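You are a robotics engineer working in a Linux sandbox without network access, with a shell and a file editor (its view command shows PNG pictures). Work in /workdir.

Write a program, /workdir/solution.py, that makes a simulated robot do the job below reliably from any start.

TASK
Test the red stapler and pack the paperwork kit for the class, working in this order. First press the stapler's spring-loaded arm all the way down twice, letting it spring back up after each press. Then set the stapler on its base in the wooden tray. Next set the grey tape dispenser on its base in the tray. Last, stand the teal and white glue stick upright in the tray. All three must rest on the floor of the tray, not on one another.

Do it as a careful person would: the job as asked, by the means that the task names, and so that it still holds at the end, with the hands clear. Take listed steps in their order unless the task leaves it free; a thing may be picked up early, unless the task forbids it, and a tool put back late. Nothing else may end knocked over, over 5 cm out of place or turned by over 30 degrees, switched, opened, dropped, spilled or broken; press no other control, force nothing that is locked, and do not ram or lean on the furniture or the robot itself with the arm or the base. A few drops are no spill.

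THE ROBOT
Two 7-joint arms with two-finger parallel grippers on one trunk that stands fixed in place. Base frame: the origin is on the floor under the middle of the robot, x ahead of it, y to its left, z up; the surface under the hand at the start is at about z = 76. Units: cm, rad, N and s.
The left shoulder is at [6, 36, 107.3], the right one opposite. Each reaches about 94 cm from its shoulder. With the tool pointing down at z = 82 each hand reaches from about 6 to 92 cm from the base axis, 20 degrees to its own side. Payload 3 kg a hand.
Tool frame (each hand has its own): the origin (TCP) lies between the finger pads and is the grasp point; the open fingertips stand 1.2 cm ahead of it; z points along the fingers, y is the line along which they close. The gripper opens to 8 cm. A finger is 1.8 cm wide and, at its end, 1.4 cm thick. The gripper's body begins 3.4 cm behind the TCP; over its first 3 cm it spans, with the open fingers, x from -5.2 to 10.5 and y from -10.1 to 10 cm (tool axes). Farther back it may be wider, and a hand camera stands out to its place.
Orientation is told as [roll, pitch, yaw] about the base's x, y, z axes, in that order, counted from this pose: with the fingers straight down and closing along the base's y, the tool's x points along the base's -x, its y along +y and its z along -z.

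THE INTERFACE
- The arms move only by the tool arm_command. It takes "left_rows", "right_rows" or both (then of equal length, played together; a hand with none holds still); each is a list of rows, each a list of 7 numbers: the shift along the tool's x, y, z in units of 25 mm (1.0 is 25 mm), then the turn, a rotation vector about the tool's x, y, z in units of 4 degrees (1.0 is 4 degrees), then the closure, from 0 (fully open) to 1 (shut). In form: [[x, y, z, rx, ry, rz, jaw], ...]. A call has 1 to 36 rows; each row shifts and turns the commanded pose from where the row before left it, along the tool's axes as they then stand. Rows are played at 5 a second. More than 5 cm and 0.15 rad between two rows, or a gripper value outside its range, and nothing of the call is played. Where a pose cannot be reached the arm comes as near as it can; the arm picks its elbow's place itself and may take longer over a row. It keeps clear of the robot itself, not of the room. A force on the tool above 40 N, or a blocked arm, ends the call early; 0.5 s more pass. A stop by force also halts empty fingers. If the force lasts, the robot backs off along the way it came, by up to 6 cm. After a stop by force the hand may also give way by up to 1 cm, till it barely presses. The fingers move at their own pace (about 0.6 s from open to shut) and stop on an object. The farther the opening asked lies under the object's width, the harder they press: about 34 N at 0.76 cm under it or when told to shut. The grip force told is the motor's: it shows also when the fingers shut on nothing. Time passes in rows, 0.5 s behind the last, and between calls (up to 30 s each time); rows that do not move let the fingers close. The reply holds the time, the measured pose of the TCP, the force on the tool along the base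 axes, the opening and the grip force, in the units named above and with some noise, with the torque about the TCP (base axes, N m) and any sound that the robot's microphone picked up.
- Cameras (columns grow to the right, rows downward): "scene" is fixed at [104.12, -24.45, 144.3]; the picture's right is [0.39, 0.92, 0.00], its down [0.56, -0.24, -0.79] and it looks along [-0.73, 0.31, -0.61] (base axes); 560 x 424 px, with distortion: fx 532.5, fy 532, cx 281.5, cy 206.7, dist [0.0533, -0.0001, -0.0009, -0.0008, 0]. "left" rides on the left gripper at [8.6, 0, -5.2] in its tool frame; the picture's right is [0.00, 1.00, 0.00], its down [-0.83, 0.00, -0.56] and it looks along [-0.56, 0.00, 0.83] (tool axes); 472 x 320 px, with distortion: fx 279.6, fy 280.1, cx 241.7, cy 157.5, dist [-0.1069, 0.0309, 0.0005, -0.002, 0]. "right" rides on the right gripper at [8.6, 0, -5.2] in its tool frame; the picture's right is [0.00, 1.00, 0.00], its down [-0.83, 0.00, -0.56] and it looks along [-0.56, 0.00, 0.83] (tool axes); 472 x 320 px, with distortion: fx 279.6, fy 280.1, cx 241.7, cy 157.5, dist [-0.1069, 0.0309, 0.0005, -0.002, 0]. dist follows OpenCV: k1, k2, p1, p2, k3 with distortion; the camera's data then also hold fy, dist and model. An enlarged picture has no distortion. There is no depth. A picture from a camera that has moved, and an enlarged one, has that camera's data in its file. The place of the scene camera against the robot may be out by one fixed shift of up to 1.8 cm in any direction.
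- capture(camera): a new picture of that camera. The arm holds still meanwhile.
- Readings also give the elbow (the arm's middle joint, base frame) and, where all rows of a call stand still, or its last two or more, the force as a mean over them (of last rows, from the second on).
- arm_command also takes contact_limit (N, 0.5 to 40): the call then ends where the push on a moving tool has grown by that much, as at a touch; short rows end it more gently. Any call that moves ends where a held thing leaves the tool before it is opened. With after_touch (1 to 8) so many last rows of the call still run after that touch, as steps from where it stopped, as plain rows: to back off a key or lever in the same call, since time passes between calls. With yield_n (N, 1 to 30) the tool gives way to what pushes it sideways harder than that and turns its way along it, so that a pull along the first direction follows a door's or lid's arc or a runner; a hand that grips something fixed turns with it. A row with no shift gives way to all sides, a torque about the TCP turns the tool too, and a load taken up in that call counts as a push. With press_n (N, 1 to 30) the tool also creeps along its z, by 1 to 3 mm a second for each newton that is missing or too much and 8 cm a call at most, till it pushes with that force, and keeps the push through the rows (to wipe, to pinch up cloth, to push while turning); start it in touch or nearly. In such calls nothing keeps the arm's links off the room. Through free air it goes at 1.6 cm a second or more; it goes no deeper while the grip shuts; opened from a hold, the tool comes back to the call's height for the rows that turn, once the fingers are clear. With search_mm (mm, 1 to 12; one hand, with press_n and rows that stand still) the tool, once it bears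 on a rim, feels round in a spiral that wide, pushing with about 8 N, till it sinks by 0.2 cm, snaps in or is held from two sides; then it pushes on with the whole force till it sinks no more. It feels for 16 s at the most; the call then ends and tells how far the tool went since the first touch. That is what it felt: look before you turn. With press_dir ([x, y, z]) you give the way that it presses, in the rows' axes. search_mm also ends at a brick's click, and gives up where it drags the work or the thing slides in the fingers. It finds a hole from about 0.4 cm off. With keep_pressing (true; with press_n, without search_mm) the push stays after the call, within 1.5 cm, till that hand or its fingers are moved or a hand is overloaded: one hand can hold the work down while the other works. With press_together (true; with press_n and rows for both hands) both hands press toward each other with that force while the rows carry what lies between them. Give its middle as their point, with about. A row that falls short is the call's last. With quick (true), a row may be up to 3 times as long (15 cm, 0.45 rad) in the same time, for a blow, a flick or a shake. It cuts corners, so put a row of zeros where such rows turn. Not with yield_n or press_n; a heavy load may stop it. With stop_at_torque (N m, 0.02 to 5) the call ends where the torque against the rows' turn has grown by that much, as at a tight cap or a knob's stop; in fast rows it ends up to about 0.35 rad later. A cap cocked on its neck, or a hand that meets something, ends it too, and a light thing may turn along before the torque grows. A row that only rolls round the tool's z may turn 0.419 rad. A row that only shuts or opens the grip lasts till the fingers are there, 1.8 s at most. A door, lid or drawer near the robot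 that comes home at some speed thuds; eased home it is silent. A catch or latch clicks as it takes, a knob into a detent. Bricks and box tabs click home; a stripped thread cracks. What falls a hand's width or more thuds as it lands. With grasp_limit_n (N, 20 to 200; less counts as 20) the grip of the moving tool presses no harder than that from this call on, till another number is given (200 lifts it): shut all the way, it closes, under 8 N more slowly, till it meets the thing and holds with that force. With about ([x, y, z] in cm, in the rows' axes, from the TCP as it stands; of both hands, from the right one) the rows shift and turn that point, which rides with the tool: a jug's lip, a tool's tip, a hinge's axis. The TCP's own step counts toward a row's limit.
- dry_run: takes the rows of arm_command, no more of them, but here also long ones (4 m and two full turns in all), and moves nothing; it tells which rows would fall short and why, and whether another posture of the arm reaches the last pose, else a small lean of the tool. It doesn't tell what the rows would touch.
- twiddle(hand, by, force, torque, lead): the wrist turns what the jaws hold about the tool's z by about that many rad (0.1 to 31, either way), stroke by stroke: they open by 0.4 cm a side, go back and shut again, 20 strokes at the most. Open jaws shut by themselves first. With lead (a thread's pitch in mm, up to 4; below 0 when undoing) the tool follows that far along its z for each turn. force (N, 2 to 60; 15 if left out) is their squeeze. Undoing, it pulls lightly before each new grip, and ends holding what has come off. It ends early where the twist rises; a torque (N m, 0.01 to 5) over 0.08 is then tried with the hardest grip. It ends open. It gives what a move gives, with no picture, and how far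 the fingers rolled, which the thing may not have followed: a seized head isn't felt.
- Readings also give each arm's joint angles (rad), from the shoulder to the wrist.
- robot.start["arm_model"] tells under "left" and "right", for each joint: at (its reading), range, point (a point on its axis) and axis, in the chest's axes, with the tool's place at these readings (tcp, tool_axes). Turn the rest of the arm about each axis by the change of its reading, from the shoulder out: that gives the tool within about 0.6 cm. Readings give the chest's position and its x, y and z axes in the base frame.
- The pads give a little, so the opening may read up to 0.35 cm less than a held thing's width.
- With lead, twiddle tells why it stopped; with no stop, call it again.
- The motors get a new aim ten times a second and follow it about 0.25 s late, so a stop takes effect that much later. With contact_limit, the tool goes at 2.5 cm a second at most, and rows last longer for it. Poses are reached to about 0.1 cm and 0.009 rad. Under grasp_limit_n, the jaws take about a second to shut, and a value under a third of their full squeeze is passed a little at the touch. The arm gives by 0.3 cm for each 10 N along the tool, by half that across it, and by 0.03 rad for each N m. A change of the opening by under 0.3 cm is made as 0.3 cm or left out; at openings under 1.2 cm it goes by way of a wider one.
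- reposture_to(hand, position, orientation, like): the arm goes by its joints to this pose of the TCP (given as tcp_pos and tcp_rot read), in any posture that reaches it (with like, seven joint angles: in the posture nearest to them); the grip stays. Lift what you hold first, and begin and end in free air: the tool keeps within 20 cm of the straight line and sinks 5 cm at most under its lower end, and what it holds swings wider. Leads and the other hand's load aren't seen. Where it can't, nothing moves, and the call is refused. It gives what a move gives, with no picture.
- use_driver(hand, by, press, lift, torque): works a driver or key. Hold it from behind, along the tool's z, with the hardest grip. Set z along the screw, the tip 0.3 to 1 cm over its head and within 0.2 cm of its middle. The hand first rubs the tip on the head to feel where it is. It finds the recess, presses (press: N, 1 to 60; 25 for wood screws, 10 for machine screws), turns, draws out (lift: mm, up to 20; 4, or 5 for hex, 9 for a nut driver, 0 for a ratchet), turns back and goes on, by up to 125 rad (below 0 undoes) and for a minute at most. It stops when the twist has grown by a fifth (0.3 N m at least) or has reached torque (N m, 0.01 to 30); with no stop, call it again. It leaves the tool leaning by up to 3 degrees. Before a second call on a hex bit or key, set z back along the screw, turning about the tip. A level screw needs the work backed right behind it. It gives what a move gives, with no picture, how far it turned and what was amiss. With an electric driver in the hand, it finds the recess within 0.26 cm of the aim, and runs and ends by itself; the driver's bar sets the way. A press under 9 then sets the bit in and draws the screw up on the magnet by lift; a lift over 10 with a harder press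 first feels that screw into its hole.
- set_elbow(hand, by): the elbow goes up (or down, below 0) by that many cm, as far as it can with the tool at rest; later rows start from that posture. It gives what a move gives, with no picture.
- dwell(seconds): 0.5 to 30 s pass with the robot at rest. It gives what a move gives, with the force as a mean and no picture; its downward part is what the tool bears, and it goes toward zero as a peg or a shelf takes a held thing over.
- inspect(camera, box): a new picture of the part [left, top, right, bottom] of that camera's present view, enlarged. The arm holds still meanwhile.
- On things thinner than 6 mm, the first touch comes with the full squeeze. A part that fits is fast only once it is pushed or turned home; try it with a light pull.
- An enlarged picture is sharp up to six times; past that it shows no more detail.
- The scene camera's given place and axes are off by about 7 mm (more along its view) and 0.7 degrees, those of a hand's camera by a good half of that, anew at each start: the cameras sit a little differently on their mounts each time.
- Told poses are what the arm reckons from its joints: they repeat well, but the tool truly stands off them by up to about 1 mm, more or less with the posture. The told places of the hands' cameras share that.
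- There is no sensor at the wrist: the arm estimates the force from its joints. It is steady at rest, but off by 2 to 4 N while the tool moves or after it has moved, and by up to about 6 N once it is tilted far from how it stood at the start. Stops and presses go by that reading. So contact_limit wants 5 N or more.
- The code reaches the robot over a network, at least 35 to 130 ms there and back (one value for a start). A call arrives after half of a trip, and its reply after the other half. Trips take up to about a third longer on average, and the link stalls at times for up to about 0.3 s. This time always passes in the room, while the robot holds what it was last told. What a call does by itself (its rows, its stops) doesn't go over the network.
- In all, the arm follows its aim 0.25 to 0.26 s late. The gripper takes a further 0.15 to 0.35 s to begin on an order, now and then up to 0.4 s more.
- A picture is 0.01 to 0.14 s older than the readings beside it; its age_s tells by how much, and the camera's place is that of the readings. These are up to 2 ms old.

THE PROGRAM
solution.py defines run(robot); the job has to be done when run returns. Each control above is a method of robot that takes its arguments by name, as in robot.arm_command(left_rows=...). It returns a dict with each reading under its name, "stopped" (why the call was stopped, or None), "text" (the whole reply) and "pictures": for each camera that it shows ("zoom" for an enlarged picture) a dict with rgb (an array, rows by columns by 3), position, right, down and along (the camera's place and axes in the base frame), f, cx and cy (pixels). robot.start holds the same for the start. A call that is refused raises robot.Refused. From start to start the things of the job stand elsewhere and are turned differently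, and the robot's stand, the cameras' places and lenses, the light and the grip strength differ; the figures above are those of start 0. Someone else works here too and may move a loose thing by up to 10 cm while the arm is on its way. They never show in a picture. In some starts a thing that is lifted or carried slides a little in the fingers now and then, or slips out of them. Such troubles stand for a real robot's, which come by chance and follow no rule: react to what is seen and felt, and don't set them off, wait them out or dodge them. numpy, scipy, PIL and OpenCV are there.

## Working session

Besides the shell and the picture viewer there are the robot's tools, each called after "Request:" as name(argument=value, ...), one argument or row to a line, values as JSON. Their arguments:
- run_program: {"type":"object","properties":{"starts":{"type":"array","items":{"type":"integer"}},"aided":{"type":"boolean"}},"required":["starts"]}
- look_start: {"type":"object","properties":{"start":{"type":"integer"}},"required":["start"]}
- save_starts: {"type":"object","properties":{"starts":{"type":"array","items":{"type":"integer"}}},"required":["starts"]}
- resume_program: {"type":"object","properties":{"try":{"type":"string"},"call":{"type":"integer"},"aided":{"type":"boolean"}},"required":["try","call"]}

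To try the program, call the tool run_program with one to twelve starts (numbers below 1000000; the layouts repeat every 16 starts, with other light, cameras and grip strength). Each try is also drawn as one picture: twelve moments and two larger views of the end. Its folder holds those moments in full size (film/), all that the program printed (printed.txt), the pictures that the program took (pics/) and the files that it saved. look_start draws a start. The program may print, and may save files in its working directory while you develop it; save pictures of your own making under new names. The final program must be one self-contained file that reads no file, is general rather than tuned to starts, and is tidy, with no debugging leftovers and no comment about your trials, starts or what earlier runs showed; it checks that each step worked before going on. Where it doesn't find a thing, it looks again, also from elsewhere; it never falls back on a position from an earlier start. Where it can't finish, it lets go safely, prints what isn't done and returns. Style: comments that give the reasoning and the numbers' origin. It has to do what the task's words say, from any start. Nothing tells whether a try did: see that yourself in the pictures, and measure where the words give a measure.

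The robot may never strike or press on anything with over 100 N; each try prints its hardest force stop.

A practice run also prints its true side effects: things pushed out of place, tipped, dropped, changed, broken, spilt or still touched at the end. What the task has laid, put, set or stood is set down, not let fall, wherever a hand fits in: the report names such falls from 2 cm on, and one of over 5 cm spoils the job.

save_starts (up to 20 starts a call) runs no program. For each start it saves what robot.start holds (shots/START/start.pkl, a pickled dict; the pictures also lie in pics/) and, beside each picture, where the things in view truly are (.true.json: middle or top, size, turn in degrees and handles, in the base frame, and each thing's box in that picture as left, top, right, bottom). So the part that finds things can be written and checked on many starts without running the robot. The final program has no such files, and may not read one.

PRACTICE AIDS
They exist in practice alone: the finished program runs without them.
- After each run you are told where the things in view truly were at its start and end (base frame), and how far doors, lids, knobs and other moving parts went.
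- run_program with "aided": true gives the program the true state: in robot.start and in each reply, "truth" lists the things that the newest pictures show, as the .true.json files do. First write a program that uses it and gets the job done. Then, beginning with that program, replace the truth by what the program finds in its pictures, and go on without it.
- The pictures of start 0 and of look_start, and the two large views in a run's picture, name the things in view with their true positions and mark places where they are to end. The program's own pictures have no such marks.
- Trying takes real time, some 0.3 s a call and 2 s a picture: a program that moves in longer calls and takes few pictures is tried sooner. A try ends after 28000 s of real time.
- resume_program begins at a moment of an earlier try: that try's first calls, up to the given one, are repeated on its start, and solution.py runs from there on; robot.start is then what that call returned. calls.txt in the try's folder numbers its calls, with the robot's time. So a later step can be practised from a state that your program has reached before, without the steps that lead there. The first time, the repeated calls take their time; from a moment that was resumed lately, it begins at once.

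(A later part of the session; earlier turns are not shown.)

```bash
cd /workdir && sed -n 860,1317p solution.py
```

```text
            goals.append((cost + crowding(hand_solids(goal, thing.width + RELEASE), poses, thing), goal))
    for cost, goal in sorted(goals, key=lambda each: each[0])[:4]:
        way = way_to(start, goal, thing, hold, poses)
        cost += 0.15 * (way[:, 2].max() - goal[2]) + max(effort(hand, aim) for aim in way)
        if cost < math.inf:
            yield Route(cost, way, goal, compose(tool_pose(goal), hold))


def transfers(thing, poses, places):
    """(cost, hand, grasp, route) for the ways to take a thing to one of the places, best first."""
    found, pose = [], poses[thing]
    for cost, hand, grasp in ranked(aims_at(thing, pose, thing.grip), poses, thing, gape(pose))[:12]:
        hold = compose(inverse(tool_pose(grasp)), pose)
        found += [(cost + route.cost, hand, grasp, route) for route in routes(hand, grasp, thing, hold, poses, places)]
    return sorted(found, key=lambda each: each[0])


def places_for(thing, poses):
    """The thing's slots. The stapler's choice settles the other two, so their cost counts toward it."""
    places = slots(thing, poses)
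    if thing is not STAPLER:
        return places
    weighed = []
    for cost, slot in places:
        later = {**poses, STAPLER: slot}
        for other in (DISPENSER, GLUE):
            ways = transfers(other, later, slots(other, later)[:2])
            cost += ways[0][0] if ways else 50.0
            if ways:
                later[other] = ways[0][3].slot
        weighed.append((cost, slot))
    return weighed


def places_for_fallen_glue(poses, spots):
    """Besides the slots, free spots on the table: the leaning hand may not fit at the tray, or where the stick lies.

    It is then first stood on such a spot, or even laid there so that it can be stood up next.
    """
    upright = slots(GLUE, poses) + [(3.0, spot) for spot in spots]
    lying = []
    for spot, yaw in itertools.product(spots, np.radians(range(0, 360, 60))):
        laid = compose(standing(*spot.p[:2], yaw, 0.0), compose(LYING, Pose(-GLUE.size[2] / 2 * UP, np.eye(3))))
        lying += [(cost + 2.0, laid) for cost, *_ in transfers(GLUE, {**poses, GLUE: laid}, upright)[:1]]
    return upright + lying


# ---------------------------------------------------------------- the job

# Both hands look at once, 24 cm to either side of these aims: straight down, then from the left and from
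# the right. From some 35 cm up, that shows the table from both arms' sides and each thing several times.
SURVEY = ((57, 0, 112, 0.0, 0.4), (60, 12, 108, -1.2, 0.0), (60, -12, 108, 1.2, 0.0))
SEARCH = ((55, 0), (55, 35), (55, -35), (80, 0), (75, 35), (75, -35))       # spots that cover the reach
PARK = {hand: np.array([44.0, 54.0 * side, 104.0, -0.6 * side, 0.0]) for hand, side in SIDES.items()}
HOVER = (12.0, 4.0)                         # from this far back and aside, a thing shows whole beyond the fingers
CRUISE = TABLE + 16.0                       # the fingers are then 5 cm over the tallest thing
FOUND = 0.45                                # about half of an outline must fit: shade and glints may hide the rest
ATTEMPTS = 10                               # for each step; ample for several mishaps, yet it ends within minutes


class Unfinished(Exception):
    """The job can't be taken further."""


class Job:
    def __init__(self, robot):
        self.arms = Arms(robot)
        self.poses = {}                     # where each thing was last seen
        self.holding = None                 # (hand, thing, its pose in the tool frame, the aim it was taken at)
        self.false_alarms = 0               # setbacks in a row after which nothing turned out to have moved
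        self.failed = []                    # aims at which a thing could not be taken
        self.presses = 0
        self.packed = set()
        self.vacated = []                   # free spots on the table

    # ---- moving about

    def rise(self, hand):
        here = self.arms.aim(hand)
        if here[2] < CRUISE - 1:
            # Straight back along the fingers. A stretched arm may fall short; only the height matters.
            above = backed(here, (CRUISE - here[2]) / max(math.cos(here[4]), 0.7))
            stopped = self.arms.play({hand: self.arms.rows(hand, [above], 3.5, 0.12)})
            if self.arms.aim(hand)[2] < CRUISE - 4:
                raise Setback(stopped or f"the {hand} hand can't rise")

    def park(self, hand):
        """Takes a hand out to its own side, clear of all that the other one may have to reach."""
        if np.linalg.norm((self.arms.aim(hand) - PARK[hand])[:3]) > 5:
            self.rise(hand)
            self.arms.go(hand, [PARK[hand]], 4.5)

    def reachable(self, hand, aims):
        """Makes way for this hand and asks the robot whether it can go through the aims."""
        self.park("left" if hand == "right" else "right")
        self.rise(hand)
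        return self.arms.can_reach(hand, aims)

    # ---- looking

    def survey(self):
        views = []
        for aim in SURVEY:
            self.arms.play({hand: self.arms.rows(hand, [np.add(aim, [0, 24 * side, 0, 0, 0])], 4.0, 0.13)
                            for hand, side in SIDES.items()})
            views += [self.arms.look(hand) for hand in SIDES]
        self.arms.calibration = calibrate(views)
        for view in views:
            view.adjust(*self.arms.calibration[view.hand])
        for thing in (TRAY, *KIT):
            self.find(thing, views)
        self.vacated = [self.poses[thing] for thing in KIT]

    def sight(self, views, thing):
        """Seeks a thing in the views. If they show it well and from more than one side, its pose is noted."""
        sighting = locate(views, thing, self.poses) if views else NOTHING
        if sighting.shown < (1.0 if thing is TRAY else 1.5):
            return False, sighting
        # No lookalike will lie just where the thing was, so less is asked there.
        unmoved = thing in self.poses and displacement(thing, sighting.pose, self.poses[thing]) < 1.0
        if sighting.score < FOUND - 0.15 * unmoved:
            return False, sighting
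        self.poses[thing] = sighting.pose
        return True, sighting

    def look_round(self, spot, distance, twists=(0.9, 0.0, -0.9), other_hand=False):
        """Views of a spot from several sides, by the hand that gets there more easily, or by the other one."""
        target, options = np.r_[spot[:2], TABLE + 3], {}
        for hand in SIDES:
            aims = []
            for twist in twists:
                tools = [tool_pose(np.r_[target, easy_yaw(hand, target) + (twist + 0.5) * SIDES[hand], pitch])
                         for pitch in (0.0, -0.25, -0.5)]
                tools = [Pose(apply(tool, -CAMERA - distance * CAMERA_LOOKS), tool.R) for tool in tools]
                aims.append(min((aim_for(hand, tool) for tool in tools), key=lambda aim: effort(hand, aim)))
            options[hand] = aims
        hand, other = sorted(SIDES, key=lambda hand: sum(min(effort(hand, aim), 9) for aim in options[hand]))
        aims, views = options[hand], []
        if other_hand:
            hand, aims = other, [aim for aim in options[other] if effort(other, aim) < math.inf]
        self.arms.set_fingers(hand, OPEN)
        for aim in aims:
            if self.reachable(hand, [aim]):
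                self.arms.go(hand, [aim])
                views.append(self.arms.look(hand))
        return views

    def find(self, thing, views=()):
        """Finds a thing in these views, else looks again: where it was last seen, then all over the table."""
        sure, sighting = self.sight(views, thing)
        if sure:
            return
        last = self.poses.get(thing, sighting.pose)
        searches = [(spot, False) for spot in SEARCH]
        if last is not None:
            # The other hand has another camera and casts another shadow, so it gets its turn at that place too.
            searches.sort(key=lambda search: np.linalg.norm(search[0] - last.p[:2]))
            searches = [(last.p[:2], False), (last.p[:2], True)] + searches
        for spot, other_hand in searches:
            # What shows only at the rim of the views is looked at again from nearer by.
            for distance, twists in ((36 if thing is TRAY else 30, (0.9, 0.0, -0.9)), (34, (-1.3, -0.4, 0.5))):
                views = self.look_round(spot, distance, twists, other_hand)
                sure, sighting = self.sight(views, thing)
                if sure:
                    return
                if sighting.score < 0.2:
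                    break
                spot = sighting.pose.p[:2]
        raise Unfinished(f"the {thing.name} can't be found")

    def confirm(self, hand, thing, tolerance, whole=True):
        """Checks in a new picture that the thing is still in its place; a whole view also refines the place."""
        view = self.arms.look(hand)
        sighting = fit([view], thing, self.poses[thing])
        shift = displacement(thing, sighting.pose, self.poses[thing])
        # A glint can spoil one view again and again: ask less each time that nothing had moved after all.
        doubt = 0.2 * self.false_alarms
        missing = sighting.score < FOUND - doubt and (whole or sighting.shown > 0.1)
        if missing or (sighting.score > 0.2 + doubt and shift > tolerance):
            raise Setback(f"the {thing.name} is not where it was")
        if whole and sighting.score > FOUND:
            self.poses[thing] = sighting.pose
        return view

    def aim_again(self, hand, aim, thing, point):
        """The aim, brought up to date with the thing's newest pose."""
        choices = [choice for side, choice in aims_at(thing, self.poses[thing], point) if side == hand]
        return min(choices, key=lambda choice: abs(choice - aim) @ [0.01, 0.01, 0.01, 1.0, 1.0])

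    def hover_aim(self, hand, aim, thing):
        middle = apply(self.poses[thing], np.multiply(thing.grip, UP))
        return backed(np.r_[middle, aim[3:]], *HOVER)

    # ---- pressing the stapler

    def press(self):
        """Presses the arm down with the shut fingers, as many times as are still missing."""
        point = np.array([PRESS_AT, 0.0, PRESSED_TOP + 1.2])        # the fingertips are 1.2 cm ahead of the TCP
        while self.presses < 2:
            for _, hand, aim in ranked(aims_at(STAPLER, self.poses[STAPLER], point), self.poses, STAPLER, 0.0):
                hover = self.hover_aim(hand, aim, STAPLER)
                if self.reachable(hand, [hover, aim]):
                    break
            else:
                raise Unfinished("the stapler is out of reach")
            self.arms.closure[hand] = 1.0
            self.arms.move(hand, hover)
            self.confirm(hand, STAPLER, 1.5)
            aim = self.aim_again(hand, aim, STAPLER, point)
            self.arms.move(hand, raised(aim, 4.5))
            if self.arms.feel(hand, raised(aim, 2.3), 0.5):          # the cover at rest is 1.5 cm over the aim
                raise Setback("something is in the way over the stapler")
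            self.confirm(hand, STAPLER, 1.5, whole=False)
            self.push_home(hand, aim)
            self.presses += 1
            self.arms.move(hand, raised(aim, 4.5), 1.0)
            self.arms.move(hand, hover)
            self.check_sprung_back(hand)

    def push_home(self, hand, aim):
        """Pushes till the stop shows: at the stroke's end, and with 12 N, which is twice the spring's force."""
        idle = self.arms.readings[hand + "_wrist_force"][2]
        # The stop is hard, so it is met at 5 mm a second. The arm gives 0.3 cm for each 10 N, hence 0.6 beyond.
        creep = [[0.0, 0.0, 0.1 / 2.5, 0.0, 0.0, 0.0, 1.0]]
        rows = self.arms.rows(hand, [raised(aim, 0.4)], 0.4, 0.05) + creep * 10
        for _ in range(4):
            self.arms.play({hand: rows + self.arms.still(hand, 3)})
            force = self.arms.readings[hand + "_wrist_force"][2] - idle
            height = self.arms.aim(hand)[2] - aim[2]
            if force > 12 and abs(height) < 0.35:
                return
            if force > 12 or height < -0.35:
                break
            rows = creep * 2
        raise Setback("the stapler's arm was not felt to reach its stop")

    def check_sprung_back(self, hand):
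        """The cover must show where it did before the press, from the same place."""
        pose, views = self.poses[STAPLER], [self.arms.look(hand)]
        if judge(views, STAPLER, pose).score > max(FOUND, judge(views, STAPLER, pressed_down(pose)).score):
            return
        # To one view, a shifted cover and a lowered one look alike. Several views tell them apart.
        views += self.look_round(pose.p, 30)
        if fit(views, STAPLER, pressed_down(pose)).score > max(FOUND, fit(views, STAPLER, pose).score + 0.15):
            raise Unfinished("the stapler's arm stays down")
        self.find(STAPLER, views)

    # ---- packing

    def pack(self, thing):
        # What only fell into the tray is taken again and set down properly.
        if thing in self.packed and self.stands_in_tray(thing):
            return
        self.packed.discard(thing)
        hand, grasp, route = self.choose_transfer(thing)
        self.failed.append(grasp)
        self.pick(hand, thing, grasp)
        self.failed.clear()
        goal = self.carry([(0.0, route.slot)])
        self.set_down(goal)
        if self.stands_in_tray(thing):
            self.packed.add(thing)
        self.arms.go(hand, [self.hover_aim(hand, goal, thing)])
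        view = self.confirm(hand, thing, 1.5)
        self.check_tray(view)
        if not self.stands_in_tray(thing):
            raise Setback(f"the {thing.name} is not in the tray")

    def choose_transfer(self, thing):
        """The best way to move the thing that the arm can follow to the end, and come away from."""
        if not is_lying(self.poses[thing]):
            places = places_for(thing, self.poses)
        elif thing is GLUE:
            places = places_for_fallen_glue(self.poses, self.vacated)
        else:
            raise Unfinished(f"the {thing.name} lies on its side")
        options = transfers(thing, self.poses, places)
        options.sort(key=lambda option: option[0] + 2 * sum(abs(option[2] - aim).max() < 0.5 for aim in self.failed))
        for _, hand, grasp, route in options[:24]:
            if self.reachable(hand, [self.hover_aim(hand, grasp, thing), grasp, route.way[0], route.way[-1],
                                     route.goal, backed(route.goal, *HOVER), PARK[hand]]):
                return hand, grasp, route
        raise Unfinished(f"the {thing.name} can't be brought into the tray")

    def pick(self, hand, thing, grasp):
        self.arms.closure[hand] = 1 - gape(self.poses[thing]) / OPEN
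        self.arms.move(hand, self.hover_aim(hand, grasp, thing))
        self.confirm(hand, thing, 1.5)
        self.arms.move(hand, backed(self.aim_again(hand, grasp, thing, thing.grip), 6.0))
        self.confirm(hand, thing, 0.8)
        grasp = self.aim_again(hand, grasp, thing, thing.grip)
        # A stop on the way down may be the force reading's own drift: if all looks well, it is tried once more.
        for _ in range(2):
            self.arms.feel(hand, grasp, 0.5)
            if not is_lying(self.poses[thing]):                     # seen that flat, a lying cap only mirrors
                self.confirm(hand, thing, 1.2, whole=False)
            if self.arms.aim(hand)[2] < grasp[2] + 0.5:
                break
        else:
            raise Setback(f"the hand touched something on its way to the {thing.name}")
        self.arms.set_fingers(hand, 0.0, grasp_limit_n=200)         # 200 lifts any limit
        self.arms.play({hand: self.arms.still(hand, 2)})
        if abs(self.arms.opening(hand) - thing.width) > 0.5:
            raise Setback(f"the fingers did not close on the {thing.name}")
        hold = compose(inverse(tool_pose(np.r_[grasp[:2], self.arms.aim(hand)[2], grasp[3:]])), self.poses[thing])
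        # If it leant across the fingers, they have pressed it straight.
        up = hold.R[:, 2]
        straighten = turn(np.cross(up, up * [1, 0, 1]) / math.hypot(up[0], up[2]))
        self.holding = (hand, thing, compose(Pose(np.zeros(3), straighten), hold), grasp)

    def check_hold(self):
        """Looks at the held thing and at the tray, and tells whether the thing has shifted in the fingers."""
        hand, thing, hold, grasp = self.holding
        if abs(self.arms.opening(hand) - thing.width) > 0.7:
            raise Setback(f"the {thing.name} has slipped out")
        view = self.arms.look(hand)
        slid_to = locate_held(view, thing, hold)
        if slid_to is not None:
            self.holding = (hand, thing, compose(inverse(view.tool), slid_to), grasp)
        self.poses[thing] = compose(view.tool, self.holding[2])
        self.check_tray(view)
        return slid_to is not None

    def check_tray(self, view):
        view = view.without(points for points, _ in obstacles(self.poses, TRAY))
        sighting = fit([view], TRAY, self.poses[TRAY])
        if sighting.shown > 0.12 and sighting.score < 0.3 - 0.2 * self.false_alarms:
            raise Setback("the tray is not where it was")
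        if sighting.shown > 0.55 and sighting.score > 0.6:
            self.poses[TRAY] = sighting.pose

    def carry(self, places):
        """Takes the held thing to above one of the places, and gives the aim at which it will stand there."""
        for _ in range(5):
            hand, thing, hold, _ = self.holding
            found = routes(hand, self.arms.aim(hand), thing, hold, self.poses, places)
            route = min(found, key=lambda each: each.cost, default=None)
            if route is None:
                break
            for leg in [route.way[:1]] + np.array_split(route.way[1:], math.ceil(len(route.way) / 7)):
                # Gently: 5 cm a second straight up, 10 cm a second along the way.
                self.arms.go(hand, leg, 1.0 if len(leg) == 1 else 2.0, 0.1)
                if np.linalg.norm(self.arms.aim(hand)[:3] - leg[-1, :3]) > 1.0:
                    raise Setback(f"the {hand} hand fell short")
                if self.check_hold():
                    break
            else:
                return route.goal
        raise Setback(f"the {thing.name} can't be set down as it is held")

    def lower(self, hand, goal):
        """Lowers the held thing till it bears on something, and tells how far over the goal that is."""
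        # The floor is hard, so it is met at 5 mm a second, like the stapler's stop.
        if not self.arms.feel(hand, raised(goal, 0.5), 0.25):
            self.arms.feel(hand, raised(goal, -1.5), 0.1)
        before, over = math.inf, self.arms.aim(hand)[2] - goal[2]
        # An early touch may be the force reading's drift, or one end of a thing that has pivoted between the
        # pads. That rights itself in the lightest grip, so it is touched down again for as long as it sinks by
        # more than the arm's own 1 mm of play.
        while 0.5 < over < before - 0.12:
            self.arms.feel(hand, raised(goal, -0.6), 0.25, grasp_limit_n=20)
            before, over = over, self.arms.aim(hand)[2] - goal[2]
        return over

    def set_down(self, goal):
        hand, thing, hold, _ = self.holding
        # The rim is 2.2 cm over the tray's floor. From near that on, a picture must tell a slide from an obstacle.
        if self.lower(hand, goal) > 1.8:
            self.check_hold()
            if apply(self.poses[thing], thing.corners())[:, 2].min() > FLOOR + SLIDE:
                raise Setback(f"the {thing.name} met something on its way down")
        self.let_go(compose(tool_pose(goal), hold))

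    def let_go(self, pose):
        hand, thing, _, _ = self.holding
        self.poses[thing], self.holding = pose, None
        self.arms.set_fingers(hand, thing.width + RELEASE)
        self.arms.move(hand, raised(self.arms.aim(hand), 5.0), 1.5)
        self.arms.closure[hand] = 0.0

    def stands_in_tray(self, thing):
        pose = self.poses[thing]
        return (tilt(pose) < 0.1 and abs(pose.p[2] - FLOOR) < 0.5
                and within_walls(apply(pose, thing.corners()), self.poses[TRAY], 0.6))

    def inspect(self):
        """Looks at the tray from several sides and strikes off what does not stand in it."""
        views = self.look_round(self.poses[TRAY].p, 36)
        for thing in (*self.packed, TRAY):
            self.find(thing, views)
        self.packed = {thing for thing in self.packed if self.stands_in_tray(thing)}

    # ---- coping

    def free_hands(self):
        """Puts what is still held back where it was taken, and lifts both hands, open, off the work."""
        if self.holding:
            hand, thing, hold, grasp = self.holding
            with contextlib.suppress(Setback):
                if abs(self.arms.opening(hand) - thing.width) < 0.7:
                    self.arms.go(hand, way_to(self.arms.aim(hand), grasp, thing, hold, self.poses), 1.5, 0.1)
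                    self.lower(hand, grasp)
                    self.let_go(compose(tool_pose(grasp), hold))
            if self.holding:
                self.poses[thing] = compose(self.arms.pose(hand), hold)
                self.holding = None
        for hand in SIDES:
            if self.arms.aim(hand)[2] < CRUISE - 1:
                if self.arms.opening(hand) > 1.0:
                    self.arms.set_fingers(hand, self.arms.opening(hand) + RELEASE)
                self.rise(hand)

    def recover(self, thing):
        """After a setback: frees the hands, then finds the thing and the tray anew."""
        self.free_hands()
        before = dict(self.poses)
        self.find(thing)
        self.inspect()
        moved = max(displacement(each, before[each], self.poses[each]) for each in (thing, TRAY))
        self.false_alarms = self.false_alarms + 1 if moved < 0.8 else 0

    def persist(self, thing, step):
        self.false_alarms = 0
        for attempt in range(ATTEMPTS):
            try:
                if attempt:
                    self.recover(thing)
                return step()
            except Setback as setback:
                print(f"Setback: {setback}")
        raise Unfinished(f"the {thing.name} gave one setback after another")

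    def run(self):
        self.survey()
        self.persist(STAPLER, self.press)
        for _ in range(3):
            for thing in KIT:
                self.persist(thing, lambda: self.pack(thing))
            self.persist(TRAY, self.inspect)
            if len(self.packed) == len(KIT):
                break
        else:
            raise Unfinished("the kit does not stay in the tray")
        for hand in SIDES:
            self.park(hand)


def run(robot):
    job = Job(robot)
    try:
        job.run()
        print("Done: the stapler is tested and the kit is packed.")
    except (Unfinished, Setback) as reason:
        with contextlib.suppress(Setback):
            job.free_hands()
        missing = ["press the stapler twice"] * (job.presses < 2)
        missing += [f"set the {thing.name} in the tray" for thing in KIT if thing not in job.packed]
        print(f"Stopped, as {reason}. Not done: {'; '.join(missing) or 'the last check of the tray'}.")
```

```bash
cd /workdir && for d in runs/035_start* runs/036_start*; do echo "== $d"; cat $d/printed.txt; done
```

```text
== runs/035_start224
Done: the stapler is tested and the kit is packed.
== runs/035_start225
Done: the stapler is tested and the kit is packed.
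== runs/035_start226
Done: the stapler is tested and the kit is packed.
== runs/035_start227
Done: the stapler is tested and the kit is packed.
== runs/035_start228
Done: the stapler is tested and the kit is packed.
== runs/035_start229
Done: the stapler is tested and the kit is packed.
== runs/035_start230
Done: the stapler is tested and the kit is packed.
== runs/035_start231
Done: the stapler is tested and the kit is packed.
== runs/035_start232
Setback: the stapler is not where it was
Done: the stapler is tested and the kit is packed.
== runs/035_start233
Setback: the tape dispenser is not where it was
Done: the stapler is tested and the kit is packed.
== runs/035_start234
Setback: stopped in row 5 (right hand): the held thing left the tool; the commanded pose is now the measured one
Done: the stapler is tested and the kit is packed.
== runs/035_start235
Setback: the tape dispenser is not where it was
Done: the stapler is tested and the kit is packed.
== runs/036_start236
Setback: stopped in row 4 (left hand): the held thing left the tool; the commanded pose is now the measured one
Setback: stopped in row 5 (right hand): the held thing left the tool; the commanded pose is now the measured one
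Setback: stopped in row 4 (right hand): the held thing left the tool; the commanded pose is now the measured one
Done: the stapler is tested and the kit is packed.
== runs/036_start237
Done: the stapler is tested and the kit is packed.
== runs/036_start238
Done: the stapler is tested and the kit is packed.
== runs/036_start239
Done: the stapler is tested and the kit is packed.
== runs/036_start240
Setback: the stapler is not where it was
Done: the stapler is tested and the kit is packed.
== runs/036_start241
Setback: the stapler is not where it was
Done: the stapler is tested and the kit is packed.
== runs/036_start242
Done: the stapler is tested and the kit is packed.
== runs/036_start243
Done: the stapler is tested and the kit is packed.
== runs/036_start244
Done: the stapler is tested and the kit is packed.
== runs/036_start245
Setback: stopped in row 5 (right hand): the held thing left the tool; the commanded pose is now the measured one
Setback: the tape dispenser met something on its way down
Done: the stapler is tested and the kit is packed.
== runs/036_start246
Done: the stapler is tested and the kit is packed.
== runs/036_start247
Setback: stopped in row 5 (left hand): the held thing left the tool; the commanded pose is now the measured one
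Done: the stapler is tested and the kit is packed.
```

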